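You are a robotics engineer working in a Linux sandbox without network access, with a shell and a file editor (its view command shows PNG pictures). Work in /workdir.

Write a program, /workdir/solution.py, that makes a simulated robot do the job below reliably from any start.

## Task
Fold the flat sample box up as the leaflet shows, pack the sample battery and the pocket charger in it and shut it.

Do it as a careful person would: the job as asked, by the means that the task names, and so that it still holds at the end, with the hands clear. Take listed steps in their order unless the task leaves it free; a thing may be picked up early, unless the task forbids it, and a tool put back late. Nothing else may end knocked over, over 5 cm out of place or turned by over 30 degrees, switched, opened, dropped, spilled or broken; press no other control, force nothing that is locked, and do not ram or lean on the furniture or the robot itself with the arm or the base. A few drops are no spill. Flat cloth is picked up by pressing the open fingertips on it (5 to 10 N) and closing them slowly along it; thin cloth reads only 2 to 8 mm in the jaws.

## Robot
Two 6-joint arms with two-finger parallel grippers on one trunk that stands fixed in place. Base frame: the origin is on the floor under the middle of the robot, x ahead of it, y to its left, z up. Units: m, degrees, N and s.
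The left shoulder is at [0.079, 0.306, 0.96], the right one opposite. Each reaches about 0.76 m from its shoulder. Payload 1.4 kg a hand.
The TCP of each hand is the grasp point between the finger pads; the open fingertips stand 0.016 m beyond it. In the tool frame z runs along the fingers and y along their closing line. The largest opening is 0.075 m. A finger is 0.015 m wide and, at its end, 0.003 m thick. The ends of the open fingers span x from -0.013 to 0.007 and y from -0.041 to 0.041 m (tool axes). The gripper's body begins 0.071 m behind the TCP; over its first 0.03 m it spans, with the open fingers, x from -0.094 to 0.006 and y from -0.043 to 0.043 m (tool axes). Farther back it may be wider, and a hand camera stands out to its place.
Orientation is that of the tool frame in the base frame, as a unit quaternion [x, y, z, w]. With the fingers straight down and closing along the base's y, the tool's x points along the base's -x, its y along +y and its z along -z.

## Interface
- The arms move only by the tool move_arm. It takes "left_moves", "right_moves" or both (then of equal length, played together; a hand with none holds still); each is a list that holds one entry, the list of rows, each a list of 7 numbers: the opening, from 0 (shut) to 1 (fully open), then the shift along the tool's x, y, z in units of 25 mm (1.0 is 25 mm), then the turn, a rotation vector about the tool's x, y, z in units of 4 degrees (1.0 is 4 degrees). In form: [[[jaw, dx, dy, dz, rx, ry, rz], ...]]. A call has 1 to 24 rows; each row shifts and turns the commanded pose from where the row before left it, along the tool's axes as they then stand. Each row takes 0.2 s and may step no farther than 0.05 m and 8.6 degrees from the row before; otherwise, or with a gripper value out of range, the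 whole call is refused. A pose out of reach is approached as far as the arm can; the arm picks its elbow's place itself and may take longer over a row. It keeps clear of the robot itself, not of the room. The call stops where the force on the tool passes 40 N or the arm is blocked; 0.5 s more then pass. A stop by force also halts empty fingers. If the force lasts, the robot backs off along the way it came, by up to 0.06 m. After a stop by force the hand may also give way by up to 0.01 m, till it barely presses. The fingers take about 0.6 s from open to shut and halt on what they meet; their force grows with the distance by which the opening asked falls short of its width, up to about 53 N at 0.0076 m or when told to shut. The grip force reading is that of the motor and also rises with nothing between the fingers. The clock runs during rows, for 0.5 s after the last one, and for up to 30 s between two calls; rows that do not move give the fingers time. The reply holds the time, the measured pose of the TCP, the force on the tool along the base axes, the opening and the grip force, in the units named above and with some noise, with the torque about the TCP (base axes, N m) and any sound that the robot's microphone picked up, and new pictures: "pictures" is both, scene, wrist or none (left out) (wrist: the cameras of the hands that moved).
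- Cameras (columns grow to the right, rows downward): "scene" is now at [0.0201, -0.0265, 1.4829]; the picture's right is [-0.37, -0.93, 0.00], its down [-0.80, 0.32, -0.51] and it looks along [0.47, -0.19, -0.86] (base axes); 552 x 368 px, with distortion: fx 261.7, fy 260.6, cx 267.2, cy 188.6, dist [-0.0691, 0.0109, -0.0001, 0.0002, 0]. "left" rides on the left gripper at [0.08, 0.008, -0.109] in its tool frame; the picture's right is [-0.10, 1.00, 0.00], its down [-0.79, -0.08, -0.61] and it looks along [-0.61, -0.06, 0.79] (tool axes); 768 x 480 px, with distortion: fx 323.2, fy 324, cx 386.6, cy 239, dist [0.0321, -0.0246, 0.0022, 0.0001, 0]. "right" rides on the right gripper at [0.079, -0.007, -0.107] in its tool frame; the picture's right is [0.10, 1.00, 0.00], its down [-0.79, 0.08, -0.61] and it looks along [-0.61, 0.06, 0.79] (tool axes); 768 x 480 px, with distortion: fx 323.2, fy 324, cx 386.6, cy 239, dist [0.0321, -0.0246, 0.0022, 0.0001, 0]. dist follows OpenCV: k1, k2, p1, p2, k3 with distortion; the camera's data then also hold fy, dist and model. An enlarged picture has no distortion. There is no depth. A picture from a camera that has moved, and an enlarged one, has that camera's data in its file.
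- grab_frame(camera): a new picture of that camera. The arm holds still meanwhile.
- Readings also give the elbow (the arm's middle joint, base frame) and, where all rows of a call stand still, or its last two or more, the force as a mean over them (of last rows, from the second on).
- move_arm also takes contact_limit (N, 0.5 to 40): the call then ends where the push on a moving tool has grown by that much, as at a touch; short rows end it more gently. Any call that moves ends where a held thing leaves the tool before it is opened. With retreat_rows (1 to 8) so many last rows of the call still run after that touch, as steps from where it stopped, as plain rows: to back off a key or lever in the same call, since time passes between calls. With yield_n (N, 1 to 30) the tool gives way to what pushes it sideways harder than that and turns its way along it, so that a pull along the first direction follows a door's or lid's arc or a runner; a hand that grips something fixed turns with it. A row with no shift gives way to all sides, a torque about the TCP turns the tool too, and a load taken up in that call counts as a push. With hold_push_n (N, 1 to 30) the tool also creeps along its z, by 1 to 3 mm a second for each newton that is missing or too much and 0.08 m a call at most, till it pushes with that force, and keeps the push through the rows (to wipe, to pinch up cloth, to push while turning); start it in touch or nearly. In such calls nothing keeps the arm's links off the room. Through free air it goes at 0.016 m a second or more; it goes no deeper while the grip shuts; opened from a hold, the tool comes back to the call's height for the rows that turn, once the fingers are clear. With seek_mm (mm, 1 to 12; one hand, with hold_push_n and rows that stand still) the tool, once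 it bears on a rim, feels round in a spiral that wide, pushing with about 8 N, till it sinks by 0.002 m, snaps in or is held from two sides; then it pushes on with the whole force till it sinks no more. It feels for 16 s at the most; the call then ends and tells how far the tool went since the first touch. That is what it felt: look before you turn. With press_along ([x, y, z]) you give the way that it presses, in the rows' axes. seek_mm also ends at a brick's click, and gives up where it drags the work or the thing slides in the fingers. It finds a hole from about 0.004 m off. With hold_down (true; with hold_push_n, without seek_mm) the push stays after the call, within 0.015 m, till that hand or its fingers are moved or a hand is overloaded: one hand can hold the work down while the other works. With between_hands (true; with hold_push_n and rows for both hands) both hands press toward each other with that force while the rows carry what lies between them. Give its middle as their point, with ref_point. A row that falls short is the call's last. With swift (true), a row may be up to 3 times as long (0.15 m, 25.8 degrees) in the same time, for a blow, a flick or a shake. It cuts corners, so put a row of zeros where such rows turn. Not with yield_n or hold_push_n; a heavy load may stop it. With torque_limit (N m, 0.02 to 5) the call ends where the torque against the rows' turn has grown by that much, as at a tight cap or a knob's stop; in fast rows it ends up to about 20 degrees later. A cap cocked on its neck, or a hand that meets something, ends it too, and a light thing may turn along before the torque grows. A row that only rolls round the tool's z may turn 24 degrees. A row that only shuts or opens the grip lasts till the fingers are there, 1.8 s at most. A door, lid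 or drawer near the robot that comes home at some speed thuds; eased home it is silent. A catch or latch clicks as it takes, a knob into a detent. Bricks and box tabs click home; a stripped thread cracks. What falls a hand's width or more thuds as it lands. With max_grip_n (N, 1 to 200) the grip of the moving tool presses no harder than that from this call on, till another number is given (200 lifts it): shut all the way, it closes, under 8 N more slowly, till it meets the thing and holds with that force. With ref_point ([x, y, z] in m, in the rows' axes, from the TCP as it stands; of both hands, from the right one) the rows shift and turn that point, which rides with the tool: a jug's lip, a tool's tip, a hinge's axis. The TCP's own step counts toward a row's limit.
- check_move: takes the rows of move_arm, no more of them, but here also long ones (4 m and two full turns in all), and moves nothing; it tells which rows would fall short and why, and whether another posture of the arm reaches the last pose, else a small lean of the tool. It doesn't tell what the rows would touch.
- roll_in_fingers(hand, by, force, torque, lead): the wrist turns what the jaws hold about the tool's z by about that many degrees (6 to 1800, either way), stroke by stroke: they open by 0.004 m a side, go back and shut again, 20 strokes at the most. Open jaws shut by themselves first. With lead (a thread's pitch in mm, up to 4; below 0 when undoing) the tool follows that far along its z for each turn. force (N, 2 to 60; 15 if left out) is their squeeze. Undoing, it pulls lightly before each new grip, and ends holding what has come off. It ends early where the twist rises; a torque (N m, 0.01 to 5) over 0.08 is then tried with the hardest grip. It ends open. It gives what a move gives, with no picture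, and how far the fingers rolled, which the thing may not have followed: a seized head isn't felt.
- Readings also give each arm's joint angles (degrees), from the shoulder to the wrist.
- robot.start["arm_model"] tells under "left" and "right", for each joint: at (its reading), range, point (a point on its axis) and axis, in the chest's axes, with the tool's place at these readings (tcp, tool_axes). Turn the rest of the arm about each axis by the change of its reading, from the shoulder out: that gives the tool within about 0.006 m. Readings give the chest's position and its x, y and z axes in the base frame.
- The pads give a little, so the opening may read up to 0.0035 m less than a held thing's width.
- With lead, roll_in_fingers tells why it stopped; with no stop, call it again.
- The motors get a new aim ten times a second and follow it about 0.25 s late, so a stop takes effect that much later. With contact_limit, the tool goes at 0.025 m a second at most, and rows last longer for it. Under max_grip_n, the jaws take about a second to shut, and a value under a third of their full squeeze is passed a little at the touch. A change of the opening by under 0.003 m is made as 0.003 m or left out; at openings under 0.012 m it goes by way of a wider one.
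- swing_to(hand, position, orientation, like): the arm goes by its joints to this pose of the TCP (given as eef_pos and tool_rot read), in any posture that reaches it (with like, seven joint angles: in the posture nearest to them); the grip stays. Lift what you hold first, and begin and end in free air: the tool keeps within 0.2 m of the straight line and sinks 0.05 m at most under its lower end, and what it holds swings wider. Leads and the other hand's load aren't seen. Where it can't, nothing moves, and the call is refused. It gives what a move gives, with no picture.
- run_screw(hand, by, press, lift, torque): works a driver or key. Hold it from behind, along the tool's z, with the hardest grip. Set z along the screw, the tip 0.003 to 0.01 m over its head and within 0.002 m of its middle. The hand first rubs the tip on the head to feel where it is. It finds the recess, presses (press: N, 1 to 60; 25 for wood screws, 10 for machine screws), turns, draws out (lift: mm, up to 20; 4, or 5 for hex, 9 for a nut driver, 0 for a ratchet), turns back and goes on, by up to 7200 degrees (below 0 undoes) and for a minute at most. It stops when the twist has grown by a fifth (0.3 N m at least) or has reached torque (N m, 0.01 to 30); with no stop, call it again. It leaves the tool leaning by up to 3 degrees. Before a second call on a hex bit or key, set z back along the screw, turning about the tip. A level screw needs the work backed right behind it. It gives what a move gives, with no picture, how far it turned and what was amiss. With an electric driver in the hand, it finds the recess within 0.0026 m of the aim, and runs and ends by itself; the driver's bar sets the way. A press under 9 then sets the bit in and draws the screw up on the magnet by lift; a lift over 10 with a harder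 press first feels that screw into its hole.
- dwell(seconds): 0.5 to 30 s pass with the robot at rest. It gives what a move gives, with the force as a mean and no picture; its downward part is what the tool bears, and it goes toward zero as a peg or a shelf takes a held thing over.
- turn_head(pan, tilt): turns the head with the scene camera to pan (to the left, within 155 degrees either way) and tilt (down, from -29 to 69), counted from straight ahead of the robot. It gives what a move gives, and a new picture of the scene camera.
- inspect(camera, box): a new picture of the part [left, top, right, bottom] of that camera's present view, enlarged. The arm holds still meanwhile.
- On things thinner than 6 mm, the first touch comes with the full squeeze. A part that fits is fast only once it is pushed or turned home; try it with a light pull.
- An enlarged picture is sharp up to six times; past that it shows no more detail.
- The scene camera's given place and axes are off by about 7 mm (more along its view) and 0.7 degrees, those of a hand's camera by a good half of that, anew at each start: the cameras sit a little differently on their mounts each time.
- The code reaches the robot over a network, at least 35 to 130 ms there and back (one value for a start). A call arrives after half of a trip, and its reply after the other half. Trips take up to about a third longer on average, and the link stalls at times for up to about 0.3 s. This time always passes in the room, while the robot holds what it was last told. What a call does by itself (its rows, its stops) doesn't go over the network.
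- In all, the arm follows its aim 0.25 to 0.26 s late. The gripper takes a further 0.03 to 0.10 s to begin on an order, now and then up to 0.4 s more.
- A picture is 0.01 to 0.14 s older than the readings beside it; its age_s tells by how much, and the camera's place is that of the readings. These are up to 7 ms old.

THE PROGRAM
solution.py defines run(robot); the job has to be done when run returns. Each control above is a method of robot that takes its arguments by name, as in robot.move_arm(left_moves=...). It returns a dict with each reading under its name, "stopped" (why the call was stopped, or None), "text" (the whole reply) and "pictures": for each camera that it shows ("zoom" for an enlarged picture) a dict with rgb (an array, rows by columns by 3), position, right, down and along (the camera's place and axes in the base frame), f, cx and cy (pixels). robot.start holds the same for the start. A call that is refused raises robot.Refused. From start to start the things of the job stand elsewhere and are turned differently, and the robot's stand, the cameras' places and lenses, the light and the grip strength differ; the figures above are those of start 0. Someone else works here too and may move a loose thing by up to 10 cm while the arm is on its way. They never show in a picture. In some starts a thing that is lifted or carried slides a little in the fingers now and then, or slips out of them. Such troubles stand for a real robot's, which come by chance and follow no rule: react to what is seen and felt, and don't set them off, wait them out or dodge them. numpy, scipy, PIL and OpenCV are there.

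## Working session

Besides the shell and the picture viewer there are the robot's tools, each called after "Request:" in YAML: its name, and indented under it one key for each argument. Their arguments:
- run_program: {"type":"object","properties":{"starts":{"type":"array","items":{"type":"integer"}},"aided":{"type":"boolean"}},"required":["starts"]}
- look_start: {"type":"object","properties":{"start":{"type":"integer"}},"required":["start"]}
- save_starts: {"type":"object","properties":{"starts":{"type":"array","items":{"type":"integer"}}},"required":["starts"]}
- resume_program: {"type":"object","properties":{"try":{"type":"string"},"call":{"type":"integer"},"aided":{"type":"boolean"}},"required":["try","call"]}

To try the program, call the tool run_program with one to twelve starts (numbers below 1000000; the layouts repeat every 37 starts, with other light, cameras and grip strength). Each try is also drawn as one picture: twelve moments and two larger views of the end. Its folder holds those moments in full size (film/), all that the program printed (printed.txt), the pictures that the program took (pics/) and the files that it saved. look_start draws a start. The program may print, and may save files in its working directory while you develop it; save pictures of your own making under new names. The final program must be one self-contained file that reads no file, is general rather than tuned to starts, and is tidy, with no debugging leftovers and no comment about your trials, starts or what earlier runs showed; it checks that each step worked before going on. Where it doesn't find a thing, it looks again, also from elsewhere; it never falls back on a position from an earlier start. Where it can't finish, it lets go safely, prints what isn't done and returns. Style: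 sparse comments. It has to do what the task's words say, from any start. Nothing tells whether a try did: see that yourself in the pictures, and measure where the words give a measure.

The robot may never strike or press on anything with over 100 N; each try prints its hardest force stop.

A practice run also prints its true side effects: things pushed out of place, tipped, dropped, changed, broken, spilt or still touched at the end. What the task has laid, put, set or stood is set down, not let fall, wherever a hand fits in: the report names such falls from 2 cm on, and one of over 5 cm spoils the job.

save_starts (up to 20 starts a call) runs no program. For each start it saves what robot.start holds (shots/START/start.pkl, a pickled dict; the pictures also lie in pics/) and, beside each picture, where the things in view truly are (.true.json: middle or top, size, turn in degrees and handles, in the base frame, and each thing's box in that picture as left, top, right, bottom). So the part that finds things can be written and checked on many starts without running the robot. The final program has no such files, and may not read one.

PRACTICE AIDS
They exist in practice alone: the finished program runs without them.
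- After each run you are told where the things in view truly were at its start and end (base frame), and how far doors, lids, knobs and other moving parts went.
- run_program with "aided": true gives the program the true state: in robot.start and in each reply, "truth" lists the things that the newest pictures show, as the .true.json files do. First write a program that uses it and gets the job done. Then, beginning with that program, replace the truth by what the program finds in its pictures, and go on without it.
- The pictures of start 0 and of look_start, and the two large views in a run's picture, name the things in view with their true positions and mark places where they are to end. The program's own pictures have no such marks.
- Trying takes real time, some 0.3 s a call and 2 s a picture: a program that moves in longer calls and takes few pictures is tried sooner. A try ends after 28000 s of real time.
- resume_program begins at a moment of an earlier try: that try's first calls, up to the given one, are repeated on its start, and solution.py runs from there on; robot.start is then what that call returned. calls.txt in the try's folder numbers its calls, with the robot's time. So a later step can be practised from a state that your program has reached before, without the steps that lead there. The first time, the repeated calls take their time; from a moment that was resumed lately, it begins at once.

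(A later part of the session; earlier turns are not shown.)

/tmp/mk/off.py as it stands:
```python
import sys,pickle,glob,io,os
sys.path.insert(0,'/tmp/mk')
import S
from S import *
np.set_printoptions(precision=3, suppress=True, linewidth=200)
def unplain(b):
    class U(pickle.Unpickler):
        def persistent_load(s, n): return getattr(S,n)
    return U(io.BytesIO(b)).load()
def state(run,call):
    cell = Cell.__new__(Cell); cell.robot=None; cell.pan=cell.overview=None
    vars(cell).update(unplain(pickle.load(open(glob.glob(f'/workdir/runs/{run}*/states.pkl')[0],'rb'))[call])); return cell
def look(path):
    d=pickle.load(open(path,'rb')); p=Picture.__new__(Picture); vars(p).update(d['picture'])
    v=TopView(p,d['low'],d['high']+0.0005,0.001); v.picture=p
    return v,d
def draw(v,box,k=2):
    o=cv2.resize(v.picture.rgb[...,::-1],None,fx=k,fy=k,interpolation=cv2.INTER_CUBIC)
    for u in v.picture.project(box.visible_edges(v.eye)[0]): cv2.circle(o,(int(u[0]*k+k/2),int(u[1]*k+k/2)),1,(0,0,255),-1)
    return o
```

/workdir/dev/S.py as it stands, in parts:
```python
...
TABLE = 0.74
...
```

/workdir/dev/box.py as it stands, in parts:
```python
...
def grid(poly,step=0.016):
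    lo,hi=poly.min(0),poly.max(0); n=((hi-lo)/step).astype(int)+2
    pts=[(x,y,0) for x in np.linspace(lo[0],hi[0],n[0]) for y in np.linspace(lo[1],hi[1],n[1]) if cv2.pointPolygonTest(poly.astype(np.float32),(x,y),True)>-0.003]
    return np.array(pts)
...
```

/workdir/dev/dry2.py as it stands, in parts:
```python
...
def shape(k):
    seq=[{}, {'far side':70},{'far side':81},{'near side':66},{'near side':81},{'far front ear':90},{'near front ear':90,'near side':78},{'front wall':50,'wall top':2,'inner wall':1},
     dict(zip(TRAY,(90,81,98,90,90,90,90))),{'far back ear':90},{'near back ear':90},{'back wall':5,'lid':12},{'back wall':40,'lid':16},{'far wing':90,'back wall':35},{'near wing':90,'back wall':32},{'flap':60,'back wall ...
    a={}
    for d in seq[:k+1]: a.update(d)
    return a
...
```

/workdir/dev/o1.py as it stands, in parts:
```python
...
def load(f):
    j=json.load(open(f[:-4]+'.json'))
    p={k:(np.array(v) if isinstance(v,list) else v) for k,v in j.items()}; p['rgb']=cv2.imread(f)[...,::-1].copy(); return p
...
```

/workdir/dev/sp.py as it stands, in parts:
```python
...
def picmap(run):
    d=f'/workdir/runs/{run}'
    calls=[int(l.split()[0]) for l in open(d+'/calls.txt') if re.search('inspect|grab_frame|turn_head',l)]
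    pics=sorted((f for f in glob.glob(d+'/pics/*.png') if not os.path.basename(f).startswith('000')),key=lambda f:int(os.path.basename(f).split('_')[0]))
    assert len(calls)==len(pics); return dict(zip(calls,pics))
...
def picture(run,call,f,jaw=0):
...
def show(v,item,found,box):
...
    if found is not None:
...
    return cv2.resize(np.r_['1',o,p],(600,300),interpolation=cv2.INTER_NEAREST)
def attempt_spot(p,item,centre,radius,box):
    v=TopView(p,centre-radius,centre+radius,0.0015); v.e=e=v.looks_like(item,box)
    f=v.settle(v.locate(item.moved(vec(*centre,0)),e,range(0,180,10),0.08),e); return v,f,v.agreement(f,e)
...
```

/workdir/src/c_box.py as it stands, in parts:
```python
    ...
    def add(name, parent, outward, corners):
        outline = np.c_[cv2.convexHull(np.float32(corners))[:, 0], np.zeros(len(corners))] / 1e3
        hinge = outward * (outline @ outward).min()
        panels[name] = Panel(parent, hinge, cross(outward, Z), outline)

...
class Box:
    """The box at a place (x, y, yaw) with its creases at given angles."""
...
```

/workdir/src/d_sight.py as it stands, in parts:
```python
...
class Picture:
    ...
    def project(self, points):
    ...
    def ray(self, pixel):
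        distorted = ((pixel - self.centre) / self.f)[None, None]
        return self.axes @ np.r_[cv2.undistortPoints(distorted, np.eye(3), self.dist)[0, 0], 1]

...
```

```bash
cd /workdir; cat src/f_folds.py
```

```text
class Hold:
    """A hand that keeps the box in place, by pressing on its floor or by gripping a side."""

    def __init__(self, cell, arm, panel, point, R, box=None):
        self.cell, self.arm, self.panel, box = cell, arm, panel, box or cell.box
        self.pose = Pose(box.at('floor', *point), box.B @ R, 0)
        self.wide = 0 if panel == 'floor' else 0.5 if box[panel] > 73 else 0.85

    def make_room(self, work, shapes):
        """Varies the pose to keep clear of the other hand's work and of the box in these shapes."""
        if isinstance(self.cell, Rehearsal):
            return
        arm, other, B, start = self.arm, self.cell.other(self.arm), self.cell.box.B, self.pose
        bodies = [other.body(q, jaw, command) for q, command, jaw in self.cell.legs(other, work)]
        bodies = [np.concatenate(balls) for balls in zip(*bodies)]
        names = [name for name in PANELS if name not in ('floor', self.panel)]
        obstacles = np.concatenate([box.cloud(names) for box in shapes] + [self.cell.table.wall])
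        seed = arm.solve(start.tip, start.R)[0]

        def varied(x):
            shift, turn = B[:, :2] @ x[:2] / 100, expm(B @ x[2:] / 8)
            return Pose(start.tip + shift, turn @ start.R, 0, -10 * Z)

        def score(x):
            pose = varied(x)
            q, miss = arm.solve(pose.tip, pose.R, seed)
            command = arm.loaded(q, pose)
            space = room(arm.body(q, 0, command), bodies, obstacles)
            return min(space, 0.015, arm.slack(q, command)) - miss - 0.0004 * x @ x

        freedom = np.eye(5) if self.panel == 'floor' else np.eye(5)[1:3]
        self.pose = varied(climb(score, np.zeros(5), freedom, 2)[0]).but()

    def hover(self):
        if self.panel == 'floor':
            return self.pose.but(0.03 * Z)
        return self.pose.but(0.035 * (Z - 0.5 * self.pose.R[:, 2]), self.wide)

    def pressed(self, press, pull=ZERO):
        return self.pose.but(force=pull - press * Z)

    def land(self, press):
        pose = self.pose
        if self.panel == 'floor':
            way = [pose.but(0.02 * Z), pose.but(0.01 * Z), pose, pose]
        else:
            way = [pose.but(jaw=self.wide), pose.but(jaw=0.2), pose.but(jaw=0.2), pose, pose, pose]
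        self.cell.go({self.arm: way + [self.pressed(press / 3), self.pressed(press)]})

    def leave(self):
        opened = self.pose.but(jaw=self.wide)
        self.cell.go({self.arm: [self.pose, self.pose, opened, opened, self.hover()]})


def side_hold(cell, sx, box=None):
    return Hold(cell, cell.right, part('side', sx), (0.0865 * sx, -0.021, 0.04), tool(90, 43), box)


def floor_hold(cell, x, y, R):
    return Hold(cell, cell.left, 'floor', (x, y, CARD), R)


class Lever:
    """The pad of an open hand's outer finger, which wedges up the free edge of a flat panel."""

    def __init__(self, box, outward, azimuth, rim):
        self.u, self.B, self.azimuth, self.rim = box.B @ outward, box.B, azimuth, rim
        self.along = box.B @ rot(Z, azimuth) @ X

    def pad(self, point, force=ZERO, corner=-1, rock=-2, yaw=9, ramp=6, jaw=1):
        u = self.u
        lean = rot(cross(u, Z), -ramp) @ rot(cross(u, self.along), yaw)
        R = lean @ self.B @ tool(self.azimuth, rock)
        at = vec(0.0075 * corner, jaw * OPENING / 2 * np.sign(u @ R[:, 1]), 0)
        return Pose(point, R, jaw, force, at)

    def under(self, angle, depth, force=ZERO, jaw=1, rock=30):
        point = self.rim(angle) - depth * (Z + 0.15 * self.u) - 0.013 * self.along
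        return self.pad(point, force, 1, rock, -6, min(12, 4 + angle / 5), jaw)

    def wedge(self, push, lift, angles):
        """One corner of the pad lifts the edge by friction, then the other rolls in under it."""
        u, rim = self.u, self.rim
        out, force = rim(0) + 0.008 * u, lift * Z - push * u
        landing = [self.pad(out + 0.03 * Z, rock=10), self.pad(out + 0.012 * Z, rock=2),
                   self.pad(out), self.pad(out, -3 * Z), self.pad(out, -3 * Z),
                   self.pad(rim(0), -3 * u - 2 * Z)]
        return landing + [self.pad(rim(0), -push * u - Z)] * 2, [
            self.pad(rim(angles[0]), force, rock=0), self.pad(rim(angles[1]), force, rock=25),
            self.pad(rim(angles[2]), force, rock=25, yaw=-9)]

    def lift(self, hold, press, push, lift, angles, way, shapes, height):
        """Gets under the edge, which is at that height, and takes it along way: (angle, pose)."""
        cell, arm = hold.cell, hold.cell.other(hold.arm)
        landing, rolling = self.wedge(push, lift, angles)
        if height > TABLE + 0.022:
            start = min(range(90), key=lambda angle: abs(self.rim(angle)[2] - height))
            ready = self.under(start, 0.014).but(0.014 * self.u)
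            landing, rolling = [ready.but(0.035 * Z), ready], []
            way = [(angle, pose) for angle, pose in way if angle > start] or way[-1:]
        way = rolling + [pose for _, pose in way]
        hold.make_room(landing + way, shapes)
        cell.approach({hold.arm: hold.hover(), arm: landing[0]})
        hold.land(press)
        pulls = [hold.pressed(press, self.u * (-0.6 * pose.force @ self.u))
                 for pose in landing + way]
        cell.go({arm: landing[1:], hold.arm: pulls[1:len(landing)]})
        cell.go({arm: way, hold.arm: pulls[len(landing):]}, **GENTLY)


def side_holder(cell, sx):
    if sx > 0:
        return floor_hold(cell, -0.056, -0.002, tool(-48, 30, 45))
    return floor_hold(cell, 0.002, 0.032, tool(-115, 27, -82))


def lift_side(cell, sx):
    box, arm, side, hold = cell.box, cell.right, part('side', sx), side_holder(cell, sx)
    lever = Lever(box, X * sx, 90, lambda a: box.bent(side, a).at(side, 0.1445 * sx, -0.025, -CARD))

    def push(angle, share=1):
        (s, c), u = sincos(angle), lever.u
        if angle < 50:
            force = -6 * u + max(-1, 3.5 - angle / 12) * Z
        else:
            force = 3.2 * (c * Z * 0.5 - s * u)
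        return lever.under(angle, min(0.009, 0.005 + angle / 12e3), force * share,
                           1 if angle < 70 else 0.4, min(35, 22 + angle / 4))

    way = [(angle, push(angle)) for angle in (25, 42, 58, 74, 88, 100, 110, 116)]
    lever.lift(hold, 15, 7, 3, (5, 10, 12), way, [box.bent(side, 116)], lever.rim(box[side])[2])
    cell.wait(3)
    free = push(72, 0)
    cell.go({arm: [push(104, 0), push(88, 0), free, free.but(0.05 * Z)],
             hold.arm: [hold.pressed(12)]})
    hold.leave()


def set_side(cell, sx):
    """Bends a side far past upright, so that it stands nearly upright by itself."""
    box, arm, side, hold = cell.box, cell.right, part('side', sx), side_holder(cell, sx)
    u = box.B[:, 0] * sx

    def push(angle, force=0):
        bent = box.bent(side, angle)
        outward, _, normal = bent.axes(side)
        R = rot(cross(u, Z), -np.interp(angle, (90, 130), (15, 5))) @ box.B @ tool(90, 35)
        return Pose(bent.at(side, 0.1265 * sx, -0.03, -CARD), R, 0,
                    force * (normal - 0.2 * sx * outward * (angle > 100)),
                    vec(0.0075, -0.003 * np.sign(u @ R[:, 1]), 0))

    ready = push(60).but(u * max(0.008, 0.058 * sincos(box[side])[1] - 0.01))
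    way = list(map(push, (70, 90, 105, 120, 130, 140, 148, 152), (3, 3, 3, 4, 5, 6, 6, 6)))
    hold.make_room([ready] + way, [box.bent(side, 138)])
    cell.approach({hold.arm: hold.hover(), arm: ready.but(0.04 * Z)})
    hold.land(12)
    cell.go({arm: [ready] + way, hold.arm: [hold.pressed(12, 2 * u)]}, step=0.012)
    cell.wait(12)
    free = push(70)
    cell.go({arm: [push(angle) for angle in range(140, 65, -15)] + [free, free.but(0.05 * Z)],
             hold.arm: [hold.pressed(12)]}, step=0.015)
    hold.leave()


def crease(hold, take, away, bend, ease, shapes):
    """Grips a panel by its faces, bends it well past its goal, lets it set, and eases it back."""
    cell, arm = hold.cell, hold.cell.other(hold.arm)
    leave = ease[-1].but(-0.045 * ease[-1].R[:, 2])
    hold.make_room([take.but(away), take] + bend + [leave], shapes)
    cell.approach({hold.arm: hold.hover(), arm: take.but(away)})
    hold.land(9)
    cell.go({arm: [take] + [bend[0].but(jaw=0.25)] * 2 + [bend[0]] * 4})
    cell.feel_card(arm)
    cell.go({arm: bend}, step=0.015)
    cell.wait(10)
    cell.go({arm: ease + ease[-1:] + [leave]})
    hold.leave()


def eased(grip, goal):
    steps = ((goal, 0.1), (135, 0.1), (120, 0.2), (105, 0.2), (92, 0.3), (90, 0.4))
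    return [grip(angle).but(jaw=jaw) for angle, jaw in steps]


def fold_ear(cell, end, sx):
    box, side, ear = cell.box, part('side', sx), part('front ear' if end < 0 else 'back ear', sx)
    if end > 0:
        hold, upright, lean = side_hold(cell, -sx), 90, 4 if sx > 0 else -14
    elif sx > 0:
        hold, upright, lean = floor_hold(cell, -0.016, 0.049, tool(-74, 42, 21)), 87, 0
    else:
        hold, upright, lean = floor_hold(cell, 0.012, 0.05, tool(-92, 41, -58)), 87, 0

    def grip(angle, wall=upright):
        point = box.bent((side, ear), wall, angle).at(ear, 0.1235 * sx, 0.108 * end)
        up, away, _ = box.bent((side, ear), upright, max(angle, first)).axes(ear) * sx
        return Pose(point, tool_axes(away * end, -up) @ rot(Y, lean), PINCH)

    first = max(box[ear], 25 if end > 0 > sx else 12)
    bend = [grip(angle) for angle in np.linspace(first, 152, 11)]
    ease = eased(grip, 152) + [grip(90, box[side]).but(jaw=0.4)]
    take = grip(box[ear], box[side]).but(jaw=0.5)
    crease(hold, take, -0.035 * take.R[:, 2], bend, ease, [box.bent(ear, 90), box.bent(ear, 150)])


def lift_front(cell):
    box, arm, hold = cell.box, cell.right, floor_hold(cell, 0, 0.025, tool(-90, 46, -65))

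    def rim(angle):
        give = min(11, angle / 2)
        return box.bent(FRONT, angle, give, give).at('inner wall', 0.015, -0.1892, -CARD)

    def push(angle):
        force = sincos(angle + 15)[1] * Z - 2.5 * lever.u
        return lever.under(angle, min(0.014, 0.005 + angle / 5e3), force, 1 if angle < 45 else 0.5)

    lever = Lever(box, -Y, 0, rim)
    way = [(angle, push(angle)) for angle in (15, 25, 35, 50, 65, 78, 84)]
    lever.lift(hold, 12, 4.5, 1.5, (2, 4, 5), way, [box.bent(FRONT, 90, 10, 10)],
               box.at('inner wall', 0, -0.1892)[2])
    cell.wait(5)
    ease = [lever.under(angle, 0.012, jaw=0.5) for angle in (75, 60, 45, 35)]
    cell.go({arm: ease + [ease[-1].but(0.06 * Z)], hold.arm: [hold.pressed(12)]}, step=0.015)
    hold.leave()


def roll_front(cell):
    """Rolls the inner wall in over the ears, and presses its tabs home."""
    box, arm = cell.box, cell.right
    hold = Hold(cell, cell.left, 'far side', (0.086, 0.03, 0.034), tool(-90, 36))
    front, rolled = box['front wall'], box['wall top'] + box['inner wall']
    beside = min(-0.109, -0.094 - 0.058 * sincos(max(box['near side'], 55))[1])

    def push(wall, roll, force=0, inward=0, span=None, lean=0):
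        """One finger on the inner wall; the other a span away, or else beside the near side."""
        roll = max(roll, rolled)
        top, reach = min(90, 0.78 * roll), np.interp(roll, (108, 150), (0.032, 0.04))
        bent = box.bent(FRONT, wall, top, roll - top)
        point = bent.at('inner wall', beside + 0.063, -0.1316 - reach, -0.003)
        if span is None:
            here = box.local(point)
            outside = vec(beside, here[1] - 0.005, max(0.045, here[2] - 0.04))
            span = here - outside - inward * (vec(-0.085, -0.041, 0.045) - outside)
        y, width = unit(span), np.linalg.norm(span)
        down = unit(y * y[2] - Z)
        force = bent.axes('inner wall')[2] * force + box.B[:, 0] * inward
        return Pose(point, box.B @ tool_axes(cross(y, down), down) @ rot(Y, -lean),
                    min(1, width / OPENING), force, vec(0.005 * y[0], width / 2, 0))

    def at_wall(x, z, jaw=0, rock=0, press=0):
        R = box.B @ rot(X, rock) @ tool(0, 15)
        return Pose(box.at('floor', x, -0.062, z), R, jaw, -press * Z)

    def pinch(jaw=0, rock=0, press=0):
        return at_wall(-0.046, 0.02, jaw, rock, press)

    def press(x, force):
        return [at_wall(x, z, 0, 0, share * force) for z, share in (
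            (0.08, 0), (0.08, 0), (0.068, 0), (0.06, 0), (0.06, 0.25), (0.06, 0.6), (0.06, 0.6),
            (0.06, 1), (0.06, 1), (0.06, 1), (0.06, 0), (0.08, 0))]

    ready = push(front - 5, 0)
    lead = [ready.but(-0.03 * box.bent(FRONT[0], front - 5).axes('inner wall')[2]), ready,
            push(max(front, 65), 10, 1.5)]
    capture = [push(90, *stage) for stage in ((15, 3), (26, 4), (37, 4.3), (48, 4.5), (58, 4.5))]
    # The hand's other finger brings the near side upright before the wall wraps its ear.
    capture += [push(90, 60, 4.5, inward) for inward in (0.5, 1, 1)]
    capture += [push(90, *stage, 1) for stage in ((70, 5), (82, 5.5), (95, 5.5), (108, 5.5))]
    swing = [push(90, 108, 5.5, 0, vec(*span) / 1e3, lean) for *span, lean in (
        (62, 16, 6, 0), (68, 28, -12, 0), (48, 56, -12, 8), (0, 75, 0, 15))]
    roll = [push(90, angle, 5, 0, width * Y, 15)
            for angle, width in ((128, 0.075), (150, 0.068), (165, 0.045))]
    # Rocking the pinch lifts the tabs over the floor; rocking it back sinks them in their slots.
    seat = [pinch(0, 10)] * 8 + [pinch(0, -17, 8)] * 4 + [pinch(0.4, -17, 8)] * 3
    seat += [at_wall(-0.046, 0.03, 0.4), at_wall(-0.046, 0.08, 0.4)]
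    if front > 78 and front + rolled > 245:
        lead, capture, swing, roll = [at_wall(-0.046, 0.08, 0.6)], [], [], [pinch(0.6)]
    hold.make_room(lead + capture + swing + roll + seat[::3] + press(-0.02, 20)[::4],
                   [box.bent(FRONT, 90, 50, 15)])
    cell.approach({hold.arm: hold.hover(), arm: lead[0]})
    hold.land(9)
    cell.go({arm: lead, hold.arm: [hold.pressed(11, -2.5 * box.B[:, 1])]}, **GENTLY)
    if capture:
        extra = cell.track({arm: capture}, 3, box.B[:, 0])[arm] * Z / 2
        cell.go({arm: [pose.but(force=pose.force + extra) for pose in swing]}, **GENTLY)
        cell.expect(arm, swing[-1])
        cell.wait(5)
    cell.go({arm: roll + [pinch()] * 8, hold.arm: [hold.pressed(9)]}, **GENTLY)
    cell.feel_card(arm)
    cell.expect(arm, pinch())
    cell.go({arm: seat}, **GENTLY)
    for x, force in ((-0.02, 20), (-0.045, 22), (-0.01, 26)):
        if cell.clicks < 2:
            cell.go({arm: press(x, force)}, step=0.012)
    hold.leave()


def lift_lid(cell):
    """Raises the flap's edge far enough for a finger to pass under it."""
    box, arm, hold = cell.box, cell.left, side_hold(cell, -1)

    def rim(angle):
        give = min(0.6 * angle, 22)
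        return box.bent(BACK, angle, give, give / 3).at('flap', 0.015, 0.2978, -CARD)

    def push(angle):
        force = sincos(angle + 15)[1] * Z - 2 * lever.u
        return lever.under(angle, min(0.014, 0.005 + angle / 3e3), force)

    lever = Lever(box, Y, 0, rim)
    way = [(angle, push(angle)) for angle in (11, 19, 27, 34)]
    lever.lift(hold, 10, 4.5, 1.5, (1.5, 3.1, 3.8), way, [box], box.at('flap', 0, 0.2978)[2])
    cell.wait(8)
    ease = [lever.under(angle, 0.012).but(0.01 * lever.u) for angle in (27, 19, 8)]
    ease.append(ease[-1].but(0.02 * lever.u + 0.05 * Z))
    cell.go({arm: ease, hold.arm: [hold.pressed(10)]}, step=0.015)
    hold.leave()


def flap_grip(box, rock, pitch=0):
    point = box.at('flap', 0, 0.272)
    point[2] = max(point[2], TABLE + 0.022)
    angle = max(box['flap'], pitch - box['back wall'] - box['lid'])
    across, outward, _ = box.bent('flap', angle).axes('flap')
    return Pose(point, tool_axes(-across, -outward) @ rot(Y, -rock), PINCH)


def fold_back(cell):
    box = cell.box

    def grip(back, lid):
        return flap_grip(box.bent(BACK, back, lid, 0), 20, 30)

    take = flap_grip(box, 20, 30).but(jaw=0.55)
    way = [grip(back, lid) for back, lid in ((20, 14), (35, 10), (50, 8), (65, 6), (80, 5), (91, 4))
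           if back > box['back wall']]
    bend = [take.but(jaw=PINCH)] + [pose.but(force=-1.5 * pose.R[:, 2]) for pose in way]
    ease = [grip(back, 5) for back in (78, 66, 54)] + [grip(50, 5).but(jaw=0.5)]
    crease(side_hold(cell, -1), take, 0.04 * box.axes('flap')[1], bend, ease, [box])


def fold_wing(cell, sx):
    box, wing = cell.box, part('wing', sx)
    first, goal, lean = max(box[wing], 12 if sx > 0 else 25), 154, 9

    def grip(angle):
        back = np.interp(angle, (first, first + 40), (box['back wall'], max(box['back wall'], 50)))
        raised = box.bent('back wall', back)
        outward, along, normal = raised.bent(wing, max(angle, first)).axes(wing)
        R = rot(cross(outward * sx, -along), lean) @ tool_axes(-outward * sx, -along)
        return Pose(raised.bent(wing, angle).at(wing, 0.118 * sx, 0.208), R, PINCH)

    take = grip(box[wing]).but(jaw=0.6)
    bend = [grip(angle) for angle in np.linspace(first, goal, 10)]
    crease(side_hold(cell, -1), take, 0.045 * box.axes(wing)[1], bend, eased(grip, goal), [box])


def fold_flap(cell):
    box = cell.box

    def grip(angle):
        back = min(box['back wall'], 134 - box['lid'] - angle)
        return flap_grip(box.bent(('back wall', 'flap'), back, angle), 30)

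    take = grip(box['flap']).but(jaw=0.6)
    bend = [grip(angle) for angle in np.linspace(box['flap'], 106, 9)]
    ease = [grip(90), grip(75), grip(62), grip(62).but(jaw=0.5)]
    crease(side_hold(cell, -1), take, 0.04 * box.axes('flap')[1], bend, ease, [box])


def tuck_flap(cell):
    """The left hand swings the lid over and backs the box up; the right one tucks the flap in."""
    box, left, right = cell.box, cell.left, cell.right
    B, ahead = box.B, box.B[:, 1]
    back, lid, flap = (box[name] for name in BACK)

    def swing(back, lid, forward=0, down=0, jaw=1):
        """One finger on the lid; the other comes to lie behind the back wall."""
        point = box.bent(BACK, back, lid).at('lid', 0, 0.1744, -0.003)
        tilt = min(75, 178 - back - np.degrees(np.arcsin(sincos(lid)[0] * 0.05 / 0.078)))
        return Pose(point, B @ rot(X, -tilt) @ tool(0, 5), jaw, -forward * ahead - down * Z,
                    -(0.0015 + jaw * OPENING / 2) * Y)

    def backstop(force=0):
        return Pose(box.at('floor', 0, 0.069, 0.036), B @ rot(X, -75) @ tool(0, 5), 1,
                    -force * ahead, vec(0, 0.039, 0))

    def steady(force=0):
        return Pose(box.at('floor', 0, -0.07, 0.04), B @ rot(X, 62) @ tool(0, 15), 0, ahead * force)

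    def corner(lid, flap, force=0, down=0):
        """One finger on the lid and one on the flap."""
        bent = box.bent(BACK, 90, lid, flap)
        point = bent.at('flap', 0, 0.2805, -0.002)
        span = bent.at('lid', 0, 0.222, -0.003) - point
        width, y = np.linalg.norm(span), unit(span)
        z = unit(y * y[2] - Z)
        return Pose(point, tool_axes(cross(y, z), z) @ rot(Y, -15), width / OPENING,
                    bent.axes('flap')[2] * force - down * Z, vec(0.004, -width / 2, 0))

    def both(pairs):
        return dict(zip((left, right), map(list, zip(*pairs))))

    touch, bent = swing(back, lid, jaw=0), min(max(lid + 10, 34), 50)
    cell.approach({left: touch.but(0.065 * ahead), right: steady().but(-0.025 * ahead)})
    cell.go(both([(touch, steady()), (swing(max(back, 50), lid + 3, 1, -0.5, 0), steady(0.5)),
                  (swing(max(back, 68), bent - 3, 1.8), steady(1)),
                  (swing(88, bent, 2.5, 0.5), steady(1.5))]), **GENTLY)
    extra = cell.track(both([(swing(90, angle, 2.5, down), steady(2))
                             for angle, down in ((46, 2.5), (54, 3.5), (54, 3.5), (54, 3.5))]))
    cell.wait(4)
    above = corner(54, flap).but(0.04 * Z)
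    cell.go({left: [swing(90, 54, 0.5, 3.8 - extra[left][2])],
             right: [steady(), steady().but(-0.05 * ahead), above.but(-0.09 * ahead, 0), above,
                     corner(54, flap)]})
    cell.go(both([(backstop(0.5), corner(55, flap, 0, 1.2))]))
    cell.track(both([(backstop(0.5 + 0.8 * push[2]), corner(*push, 1)) for push in (
        (56, 82, 1.8), (58, 100, 3.2), (59, 112, 3.8), (60, 113, 3.8), (65, 113, 3.8),
        (72, 111, 3.8))]))
    cell.go(both([(backstop(0.5 + push[2]), corner(*push)) for push in (
        (73, 95, 1, 3), (73, 65, 0, 3.5), (78, 45, 0, 4), (83, 35, 0, 4))]), turn=5)
    cell.go({left: [backstop(), backstop().but(0.03 * Z + 0.05 * ahead)]})
    cell.wait(8)
    cell.go({right: [corner(83, 35), corner(83, 35).but(0.05 * Z)]})


def press_lid(cell):
    """One finger presses on the lid; the other meets the wall's top, which stops it level."""
    level = Pose(cell.box.at('floor', 0, -0.051, 0.0595), cell.box.B @ tool(0, 15), 0.3)
    cell.approach({cell.right: level.but(0.06 * Z)})
    way = [level.but(0.012 * Z), level] + [level.but(force=-press * Z) for press in (5, 12, 12)]
    cell.go({cell.right: way}, step=0.012)
    cell.wait(8)
    cell.pressed = True
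    cell.go({cell.right: [level, level.but(0.05 * Z)]}, step=0.012)
```

```bash
cd /workdir; cat dev/sp.py; echo ------; cat dev/sp2.py; echo ------; cat dev/sp3.py; echo ------; cat dev/off.py; echo -----; cat dev/y3.py; echo ----; cat dev/ed.py; nproc; cat dev/hook.py
```

```text
from off import *
import json,re
from PIL import Image
def picmap(run):
    d=f'/workdir/runs/{run}'
    calls=[int(l.split()[0]) for l in open(d+'/calls.txt') if re.search('inspect|grab_frame|turn_head',l)]
    pics=sorted((f for f in glob.glob(d+'/pics/*.png') if not os.path.basename(f).startswith('000')),key=lambda f:int(os.path.basename(f).split('_')[0]))
    assert len(calls)==len(pics); return dict(zip(calls,pics))
def data(f):
    d={k:np.array(v) if isinstance(v,list) else v for k,v in json.load(open(f[:-3]+'json')).items()}; d['rgb']=np.array(Image.open(f).convert('RGB')); return d
START=pickle.load(open('/workdir/shots/4/start.pkl','rb'))
def mount(name):
    c=START['pictures'][name]; R=Rotation.from_quat(START[name+'_tool_rot']).as_matrix()
    return R.T@(c['position']-START[name+'_eef_pos']), R.T@np.array([c[k] for k in('right','down','along')]).T
_S={}
def picture(run,call,f,jaw=0):
    if run not in _S: _S[run]=pickle.load(open(f'/workdir/runs/{run}/states.pkl','rb'))
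    ks=[k for k in _S[run] if k<=call] or [min(_S[run])]
    cell=Cell.__new__(Cell); vars(cell).update(unplain(_S[run][max(ks)])); d=data(f)
    if 'zoom' in f:
        p=Picture(d,cell.arms); (shift,turn),axes=cell.head_error,p.axes
        return cell,p.moved(axes@shift,axes@turn@axes.T),None
    name=f.split('_')[-1][:-4]; arm=next(a for a in cell.arms if a.name==name); t,M=mount(name); m=arm.flip
    R=Rotation.from_matrix(np.array([d[k] for k in('right','down','along')]).T@M.T).as_matrix(); arm.p=(d['position']-R@t)*m; arm.R=R*np.outer(m,m)
    arm.q=arm.ik(arm.p,arm.R,arm.solve(arm.p+arm.R@TIP,arm.R)[0])[0]; arm.jaw=jaw*.999; arm.width=jaw*OPENING
    cell.call=lambda *a,**k:{'pictures':{name:d}}
    return cell,cell.hand_picture(arm),arm
def show(v,item,found,box):
    e=v.looks_like(item,box); o=np.dstack([np.clip(v.light*200,0,255)]*3).astype(np.uint8); p=o.copy(); p[e>0]=(0,255,0); p[e==0]=(0,0,255)
    if found is not None:
        for q in (o,p): cv2.drawContours(q,cv2.findContours(v.silhouette(found.solids()),0,1)[0],-1,(255,0,255),1)
    return cv2.resize(np.r_['1',o,p],(600,300),interpolation=cv2.INTER_NEAREST)
def attempt_spot(p,item,centre,radius,box):
    v=TopView(p,centre-radius,centre+radius,0.0015); v.e=e=v.looks_like(item,box)
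    f=v.settle(v.locate(item.moved(vec(*centre,0)),e,range(0,180,10),0.08),e); return v,f,v.agreement(f,e)
if __name__=='__main__':
    run='067_start4'; m=picmap(run); out=[]
    for call,c,r in((552,None,.16),(597,(.44,-.04),.1),(601,(.698,.086),.1)):
        cell,p,arm=picture(run,call,m[call]); item=cell.items[1]; c=item.place[:2] if c is None else vec(*c)
        v,f,a=attempt_spot(p,item,c,r); print(call,item.place,f.place,a,arm and np.degrees(arm.q)); out.append(show(v,item,f))
    cv2.imwrite('/workdir/pics/s.png',np.concatenate(out))
------
from sp import *
import random
runs=[os.path.basename(d) for d in sorted(glob.glob('/workdir/runs/06[67]_*'))+sorted(glob.glob('/workdir/runs/058_*'))]
out=[]
for run in runs[int(sys.argv[1])::2]:
    m=picmap(run); log=open(f'/workdir/runs/{run}/log.txt').read(); first=int(re.search(r'\[(\d+) \d+s\] ===== the far side',log)[1]); pack=int(re.search(r'\[(\d+) \d+s\] ===== packing',log)[1])
    jobs=[]
    for call,f in m.items():
        d=json.load(open(f[:-3]+'json'))
        if 'zoom' in f and d['f']>1000 and (call>pack or call<40): jobs.append((call,f,'head'))
        elif 'zoom' not in f and 'scene' not in f and call>first: jobs.append((call,f,'hand'))
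        elif 'zoom' in f and d['f']<1000 and random.random()<.02: jobs.append((call,f,'wide'))
    for call,f,kind in jobs:
        cell,p,arm=picture(run,call,f,0 if kind!='hand' else float('carry_in' in [l for l in re.findall(r'\[(\d+) \d+s\] (carry_in|slide_item)',log) if int(l[0])<=call][-1][1]) if re.search(r'carry_in|slide_item',log) else 0)
        lk=[int(os.path.basename(x)[4:8]) for x in glob.glob(f'/workdir/runs/{run}/look*.pkl')]; lk=[x for x in lk if x<=call]
        if lk: cell.box=Box(*pickle.load(open(f'/workdir/runs/{run}/look{max(lk):04d}.pkl','rb'))['after'])
        if kind=='hand': centres=[(arm.real()[0][:2],.16)]
        else:
            r=p.ray(p.size/2); c=(p.position+r*(TABLE-p.position[2])/r[2])[:2]; centres=[(c,.1)]
            if kind=='wide':
                w=cell.table.wall; w=w[(w[:,2]<TABLE+.01)&(w[:,0]<.9)]; centres=[(w[np.random.randint(len(w)),:2]+(np.random.uniform(0,.12),0),.1) for _ in range(2) if len(w)]
        for c,rad in centres:
            for item in cell.items:
                v,fd,a=attempt_spot(p,item,c,rad,cell.box); s=(v.silhouette(fd.solids())>0)&v.clear
                share=v.casing(item)[s].mean() if s.any() else 0
                out.append(dict(run=run,call=call,kind=kind,name=item.name,a=a,ok=v.shows(fd,v.e),share=share,vis=s.sum()/max(1,v.silhouette(fd.solids()).sum()),off=np.linalg.norm(fd.place[:2]-c),place=fd.place,img=cv2.resize(show(v,item,fd,cell.box),(240,120),interpolation=cv2.INTER_AREA)))
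pickle.dump(out,open(f'/tmp/sp{sys.argv[1]}.pkl','wb'))
------
import pickle,numpy as np,cv2,sys
o=sum((pickle.load(open(f'/tmp/sp{k}.pkl','rb')) for k in(0,1)),[])
for kind in('head','hand','wide'):
    for n in('battery','charger'):
        r=[x for x in o if x['kind']==kind and x['name']==n and (x['off']<.035 or kind=='wide')]
        print(kind,n,len(r),'ok',sum(x['ok'] for x in r),np.histogram([x['a'] for x in r],[-2,0,.3,.5,.6,.7,.8,.9,2])[0],'share of a>.6',np.percentile([x['share'] for x in r if x['a']>.6] or [0],(0,5,50,100)).round(2))
sel=[x for x in o if (x['off']<.035 or x['kind']=='wide') and (x['ok'] if x['kind']=='wide' else .25<x['a']<.78 or x['a']>.6 and not x['ok'])]
sel=sorted(sel,key=lambda x:-x['a'])[:30]; ims=[]
for x in sel:
    i=x['img'].copy(); cv2.putText(i,f"{x['run'][2:].replace('start','')} {x['call']} {x['name'][:3]} {x['a']:.2f} {x['share']:.2f}",(2,12),0,.42,(0,255,255),1); ims.append(i)
while len(ims)%5: ims.append(0*ims[0])
if ims: cv2.imwrite('/workdir/pics/s.png',np.concatenate([np.concatenate(ims[k:k+5],1) for k in range(0,len(ims),5)]))
------
import sys,pickle,glob,io,os
sys.path.insert(0,'/workdir/dev')
import S
from S import *
np.set_printoptions(precision=3, suppress=True, linewidth=200)
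def unplain(b):
    class U(pickle.Unpickler):
        def persistent_load(s, n): return getattr(S,n)
    return U(io.BytesIO(b)).load()
def state(run,call):
    cell = Cell.__new__(Cell); cell.robot=None; cell.pan=cell.overview=None
    vars(cell).update(unplain(pickle.load(open(glob.glob(f'/workdir/runs/{run}*/states.pkl')[0],'rb'))[call])); return cell
def look(path):
    d=pickle.load(open(path,'rb')); p=Picture.__new__(Picture); vars(p).update(d['picture'])
    v=TopView(p,d['low'],d['high']+0.0005,0.001); v.picture=p
    return v,d
def draw(v,box,k=2):
    o=cv2.resize(v.picture.rgb[...,::-1],None,fx=k,fy=k,interpolation=cv2.INTER_CUBIC)
    for u in v.picture.project(box.visible_edges(v.eye)[0]): cv2.circle(o,(int(u[0]*k+k/2),int(u[1]*k+k/2)),1,(0,0,255),-1)
    return o
-----
import sys,os
if os.environ.get('OLD'):
    import S_old; sys.modules['S']=S_old
from sp import *
run='067_start14'; m=picmap(run); out=[]
class Stop(Exception): pass
for call,st in((217,212),(281,276)):
    cell=state(run,st)
    def approach(goals):
        for arm,pose in goals.items():
            arm.q=arm.aim=arm.solve(pose.tip,pose.R)[0]; arm.jaw=pose.jaw; arm.width=pose.jaw*OPENING
        raise Stop
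    cell.approach=approach
    try: fold_ear(cell,-1,1)
    except Stop: pass
    p=Picture(data(m[call]),cell.arms); (shift,turn),axes=cell.head_error,p.axes; p=p.moved(axes@shift,axes@turn@axes.T)
    v=TopView(p,*cell.around_box(),0.001); b=v.refine(cell.box,[],2); print(b.place-cell.box.place,v.match(b),v.match(cell.box),v.cover(b,v.card),v.cover(cell.box,v.card),v.agreement(cell.box,v.card),v.agreement(b,v.card))
    o=np.dstack([np.uint8(v.card*100+128)]*3); cv2.drawContours(o,cv2.findContours(v.silhouette(cell.box),0,1)[0],-1,(255,0,255),1); out.append(o)
cv2.imwrite('/workdir/pics/s.png',np.concatenate(out,1))
----
def sub(f,a,b):
    f='/workdir/src/'+f.replace('.py','')+'.py' if not f.startswith(('dev','/')) else f
    s=open(f).read(); assert s.count(a)==1,(f,a,s.count(a)); open(f,'w').write(s.replace(a,b))
def swap(f,name,new):
    import re
    f='/workdir/src/'+f.replace('.py','')+'.py'; s=open(f).read()
    m=re.search(r'^( *)(def|class) '+name+r'\b.*?(?=\n\n\1?\S|\n\n\n|\Z)',s,re.S|re.M); ind=m.group(1)
    e=re.compile(r'\n\n+(?= {0,%d}\S)|\n*\Z'%len(ind)).search(s,m.start()); open(f,'w').write(s[:m.start()]+new.strip('\n')+s[e.start():])
2
import pickle, glob, time, traceback, os
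np.set_printoptions(precision=3, suppress=True, linewidth=200)
class Dev:
    spent = collections.Counter(); n = 0; t = 0; truth = {}; states = {}; looks = []; trace = False; stop = None; shots = False; cams = (); out = open('log.txt', 'w')
def log(*a):
    print(f'[{Dev.n} {Dev.t:.0f}s]', *a, file=Dev.out, flush=True)
def true_box(cell):
    t = Dev.truth.get('flat sample box')
    if not t: return None
    m = cell.arms[0].flip[1]; far, near = ('right', 'left') if m > 0 else ('left', 'right')
    ang = {k: np.nan for k in PANELS if k != 'floor'}
    for n, v in Dev.truth.items():
        k = n[16:].replace('lid wing', 'wing').replace('lid flap', 'flap').replace(far, 'far').replace(near, 'near')
        if n.startswith('flat sample box') and k in PANELS and 'now' in v: ang[k] = v['now']
    return Box((t['centre'][0], t['centre'][1] * m, t['yaw'] if m > 0 else wrap(180 - t['yaw'])), ang)
def short(n): return ''.join(w[0] for w in n.split()) if ' ' in n else n
ORDER = [part('side', 1), part('side', -1), part('front ear', 1), part('front ear', -1), *FRONT, part('back ear', 1), part('back ear', -1), *BACK, part('wing', 1), part('wing', -1)]
SH = dict(zip(ORDER, 'S+ S- FE+ FE- fr top in BE+ BE- bk lid flap W+ W-'.split()))
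def tell(cell, est=True):
    t, b = true_box(cell), cell.box
    if t is None: return f'est {b.place} ' + ' '.join(f'{SH[k]}{b[k]:.0f}' for k in ORDER if abs(b[k]) > 1.5)
    d = b.place - t.place; tilt = Dev.truth['flat sample box'].get('tilt')
    return (f'box {t.place[0]:.3f} {t.place[1]:.3f} {t.place[2]:.0f} err({d[0]*1e3:.0f},{d[1]*1e3:.0f},{wrap(d[2]):.1f})' + (f' TILT{tilt}' if tilt else '') + ' '
        + ' '.join(f'{SH[k]}~{b[k]:.0f}' if np.isnan(t[k]) else f'{SH[k]}={t[k]:.0f}' + (f'(est {b[k]:.0f})' if est and abs(b[k] - t[k]) > 4 else '') for k in ORDER if abs(t[k]) > 1.5 or abs(b[k]) * est > 1.5))
def patch(owner, name):
    def deco(f):
        old = owner[name] if isinstance(owner, dict) else getattr(owner, name)
        new = lambda *a, **k: f(old, *a, **k)
        owner.__setitem__(name, new) if isinstance(owner, dict) else setattr(owner, name, new)
    return deco
@patch(Rig, 'call')
def _(old, s, control, **k):
    Dev.n += 1
    t0 = time.time(); r = old(s, control, **k); Dev.spent[control] += time.time() - t0; Dev.t = r.get('t', Dev.t)
    if r.get('pictures') or control == 'start':
        for t in r.get('truth', []): Dev.truth[t['name']] = t
    if control == 'move_arm':
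        for n in [n for n in Dev.truth if n.startswith('flat sample box ')]: del Dev.truth[n]
    if r.get('heard'): log('heard', r['heard'])
    if r.get('stopped'): log('STOPPED', r['stopped'], '|', r['text'][:300].replace('\n', ' '))
    return r
@patch(Rig, 'go')
def _(old, s, ways, **k):
    import sys
    who = sys._getframe(2).f_code.co_name; who = sys._getframe(3).f_code.co_name if who == 'track' else who
    if Dev.trace and who not in ('travel', 'let_go') and (Dev.trace is True or who in Dev.trace):
        n = max(map(len, ways.values())); each = Dev.shots
        for i in range(0, n, each or n):
            old(s, {a: (w + w[-1:] * n)[:n][i:i + (each or n)] for a, w in ways.items()}, **k)
            s.head_picture(*s.around_box())
            for a in Dev.cams: s.call('grab_frame', camera=getattr(s, a).name)
            t = true_box(s) or s.box; txt = ''
            for a, w in ways.items():
                p = w[min(len(w), i + (each or n)) - 1]; tip, R = a.real()
                txt += f" {'L' if a is s.left else 'R'}{((tip + R @ p.at - t.at('floor', 0, 0)) @ t.B * 1e3).round().astype(int)}d{((tip + R @ p.at - p.tip - p.R @ p.at) @ t.B * 1e3).round().astype(int)}F{(a.felt(p.at) @ t.B).round().astype(int)}w{a.width*1e3:.1f}"
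            log('   ', who, min(n, i + (each or n)), txt, '|', tell(s, False))
    else: old(s, ways, **k)
@patch(Cell, 'see')
def _(old, s, *groups):
    t0 = time.time(); before = s.box
    try: old(s, *groups)
    finally: log('see', tell(s), f'{time.time()-t0:.0f}s')
@patch(TopView, 'fit')
def _(old, s, box, loose, groups=()):
    b = old(s, box, loose, groups); a = s.agreement(b, s.card)
    if a < 0.88: log('agreement %.2f' % a)
    t = true_box(Dev.cell)
    pickle.dump(dict(picture=Dev.picture.__dict__, low=s.low, high=s.grid[-1, -1], before=(box.place, box.angles), loose=loose, groups=groups, after=(b.place, b.angles), truth=t and (t.place, t.angles)), open(f'look{Dev.n:04d}.pkl', 'wb'))
    return b
@patch(TopView, '__init__')
def _(old, s, picture, *a):
    Dev.picture = picture; old(s, picture, *a)
@patch(Cell, 'find')
def _(old, s, item):
    old(s, item); t = Dev.truth.get({'battery': 'sample battery', 'charger': 'pocket charger'}[item.name]); m = s.arms[0].flip[1]
    e = t and (item.place - (t['centre'][0], t['centre'][1] * m, (t['yaw'] + 90) * m))
    if t is None or Dev.truth.get('last' + item.name) != t['centre'] or abs(e[:2]).max() > 0.02:
        log('find', item.name, item.place, t and f"err({e[0]*1e3:.0f},{e[1]*1e3:.0f},{wrap(e[2], 180):.0f}) z{t['centre'][2]} tilt{t['tilt']}")
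    if t: Dev.truth['last' + item.name] = t['centre']
@patch(Arm, 'learn')
def _(old, s, tip, R, noise):
    p, S = s.real(); n = s.sightings; old(s, tip, R, noise)
    log('learn', s.name, ((tip - p) * 1e3).round(1), np.degrees(logm(R @ S.T)).round(1), 'mount', (np.median(s.mounts or [ZERO], 0) * 1e3).round(1), len(s.mounts), '' if s.sightings > n else 'REJECTED')
@patch(Hitch, '__init__')
def _(old, s, *a):
    log('HITCH', a, ' < '.join(f'{f.name}:{f.lineno}' for f in traceback.extract_stack()[-3:-10:-1] if f.name not in ('<lambda>', '_')))
@patch(globals(), 'attempt')
def _(old, cell, action):
    Dev.cell = cell
    if cell.table is not None and getattr(action, '__name__', '') == 'act':
        keep = {k: v for k, v in vars(cell).items() if k not in ('robot', 'overview', 'pan')}
        Dev.states[Dev.n] = plain(keep); pickle.dump(Dev.states, open('states.pkl', 'wb'))
        step = next(c.cell_contents for c in action.__closure__ if isinstance(c.cell_contents, Step))
        log('=====', step.name)
        if Dev.stop and Dev.stop(step): raise Finished
    old(cell, action)
class Finished(Exception): pass
def plain(v):
    import io
    class P(pickle.Pickler):
        def persistent_id(s, o): return o.__name__ if isinstance(o, type) and o.__name__ in globals() and globals()[o.__name__] is o else None
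        def reducer_override(s, o):
            if type(o).__name__ in ('Arm', 'Box', 'Item', 'Table'): return object.__new__, (type(o),), dict(vars(o))
            return NotImplemented
    f = io.BytesIO(); P(f).dump(v); return f.getvalue()
def unplain(b):
    import io
    class U(pickle.Unpickler):
        def persistent_load(s, n): return globals()[n]
    return U(io.BytesIO(b)).load()
for _n in ('slide_item', 'move_box', 'nudge', 'carry_in'):
    @patch(globals(), _n)
    def _(old, cell, *a, _n=_n):
        log(_n, *[getattr(x, 'name', x) for x in a]); old(cell, *a)
def revive(robot, number, call):
    cell = Cell.__new__(Cell); cell.robot = robot; cell.pan = cell.overview = None
    vars(cell).update(unplain(pickle.load(open(glob.glob(f'/workdir/runs/{number:03d}_*/states.pkl' if isinstance(number, int) else f'/workdir/runs/{number}/states.pkl')[0], 'rb'))[call]))
    vars(cell).setdefault('pressed', False); Dev.n = call; Dev.cell = cell
    return cell
RESUME = None
real_run = run
def run(robot):
    t0 = time.time()
    try:
        if RESUME:
            cell = revive(robot, *RESUME)
            for i in cell.items: vars(i).setdefault('packed', False)
            if cell.box['far wing'] > 45: globals()['plan'] = lambda c, p=plan: p(c)[5:]
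            print(work(cell))
        else: real_run(robot)
    except Finished: pass
    except Exception: log(traceback.format_exc()); print(traceback.format_exc()[-600:])
    log('END', f'{time.time()-t0:.0f}s real', {k: round(v) for k, v in Dev.spent.items()}); print('END', tell(Dev.cell), Dev.n, 'calls')
```

```bash
cd /workdir/dev; cat > z1.py <<'EOF'
from sp import *
o=sum((pickle.load(open(f'/tmp/sp{k}.pkl','rb')) for k in(0,1)),[])
sel=[x for x in o if x['off']<.035 and x['kind']=='head' and x['name']=='charger' and x['a']<.75]
sel=sorted(sel,key=lambda x:x['a']); seen=set(); ims=[]
print([(x['run'],x['call'],round(x['a'],2)) for x in sel])
for x in sel:
    if x['run'] in seen: continue
    seen.add(x['run']); run,call=x['run'],x['call']; f=picmap(run)[call]
    cell,p,arm=picture(run,call,f)
    lk=[int(os.path.basename(y)[4:8]) for y in glob.glob(f'/workdir/runs/{run}/look*.pkl')]; lk=[y for y in lk if y<=call]
    cell.box=Box(*pickle.load(open(f'/workdir/runs/{run}/look{max(lk):04d}.pkl','rb'))['after'])
    r=p.ray(p.size/2); c=(p.position+r*(TABLE-p.position[2])/r[2])[:2]
    v,fd,a=attempt_spot(p,cell.items[1],c,.1,cell.box)
    px=np.float32(p.project(np.dstack([v.grid,np.full(v.grid.shape[:2],TABLE)]))); rgb=cv2.remap(p.rgb,px,None,cv2.INTER_LINEAR)[...,::-1]
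    w=cv2.applyColorMap(np.uint8(np.clip((v.warmth+.1)/.5*255,0,255)),cv2.COLORMAP_JET)
    im=np.concatenate([cv2.resize(q,(300,300),interpolation=cv2.INTER_NEAREST) for q in (rgb,w)]+[show(v,cell.items[1],fd,cell.box)],1)
    cv2.putText(im,f'{run} {call} {a:.2f}',(2,12),0,.5,(0,255,255),1); ims.append(im)
cv2.imwrite('/workdir/pics/s.png',np.concatenate(ims[:5]))
EOF
python3 z1.py
```

```text
[('067_start39', 11, np.float32(-0.98)), ('067_start39', 30, np.float32(-0.98)), ('067_start39', 358, np.float32(-0.98)), ('067_start6', 30, np.float32(-0.97)), ('067_start6', 38, np.float32(-0.97)), ('067_start6', 391, np.float32(-0.96)), ('067_start4', 600, np.float32(-0.7)), ('067_start3', 372, np.float32(0.5)), ('066_start17', 485, np.float32(0.53)), ('067_start4', 599, np.float32(0.54)), ('067_start12', 410, np.float32(0.55)), ('067_start8', 462, np.float32(0.55)), ('067_start4', 597, np.float32(0.57)), ('067_start15', 394, np.float32(0.58)), ('066_start1', 456, np.float32(0.58)), ('067_start39', 397, np.float32(0.58)), ('067_start7', 413, np.float32(0.58)), ('067_start6', 440, np.float32(0.59)), ('067_start8', 460, np.float32(0.59)), ('066_start10', 428, np.float32(0.59)), ('067_start39', 399, np.float32(0.61)), ('067_start14', 529, np.float32(0.64)), ('067_start6', 438, np.float32(0.64)), ('066_start16', 485, np.float32(0.65)), ('067_start37', 432, np.float32(0.65)), ('058_start11', 489, np.float32(0.66)), ('066_start16', 468, np.float32(0.67)), ('067_start13', 458, np.float32(0.67)), ('066_start19', 516, np.float32(0.67)), ('066_start16', 483, np.float32(0.69)), ('058_start11', 487, np.float32(0.71)), ('067_start42', 412, np.float32(0.71))]
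```

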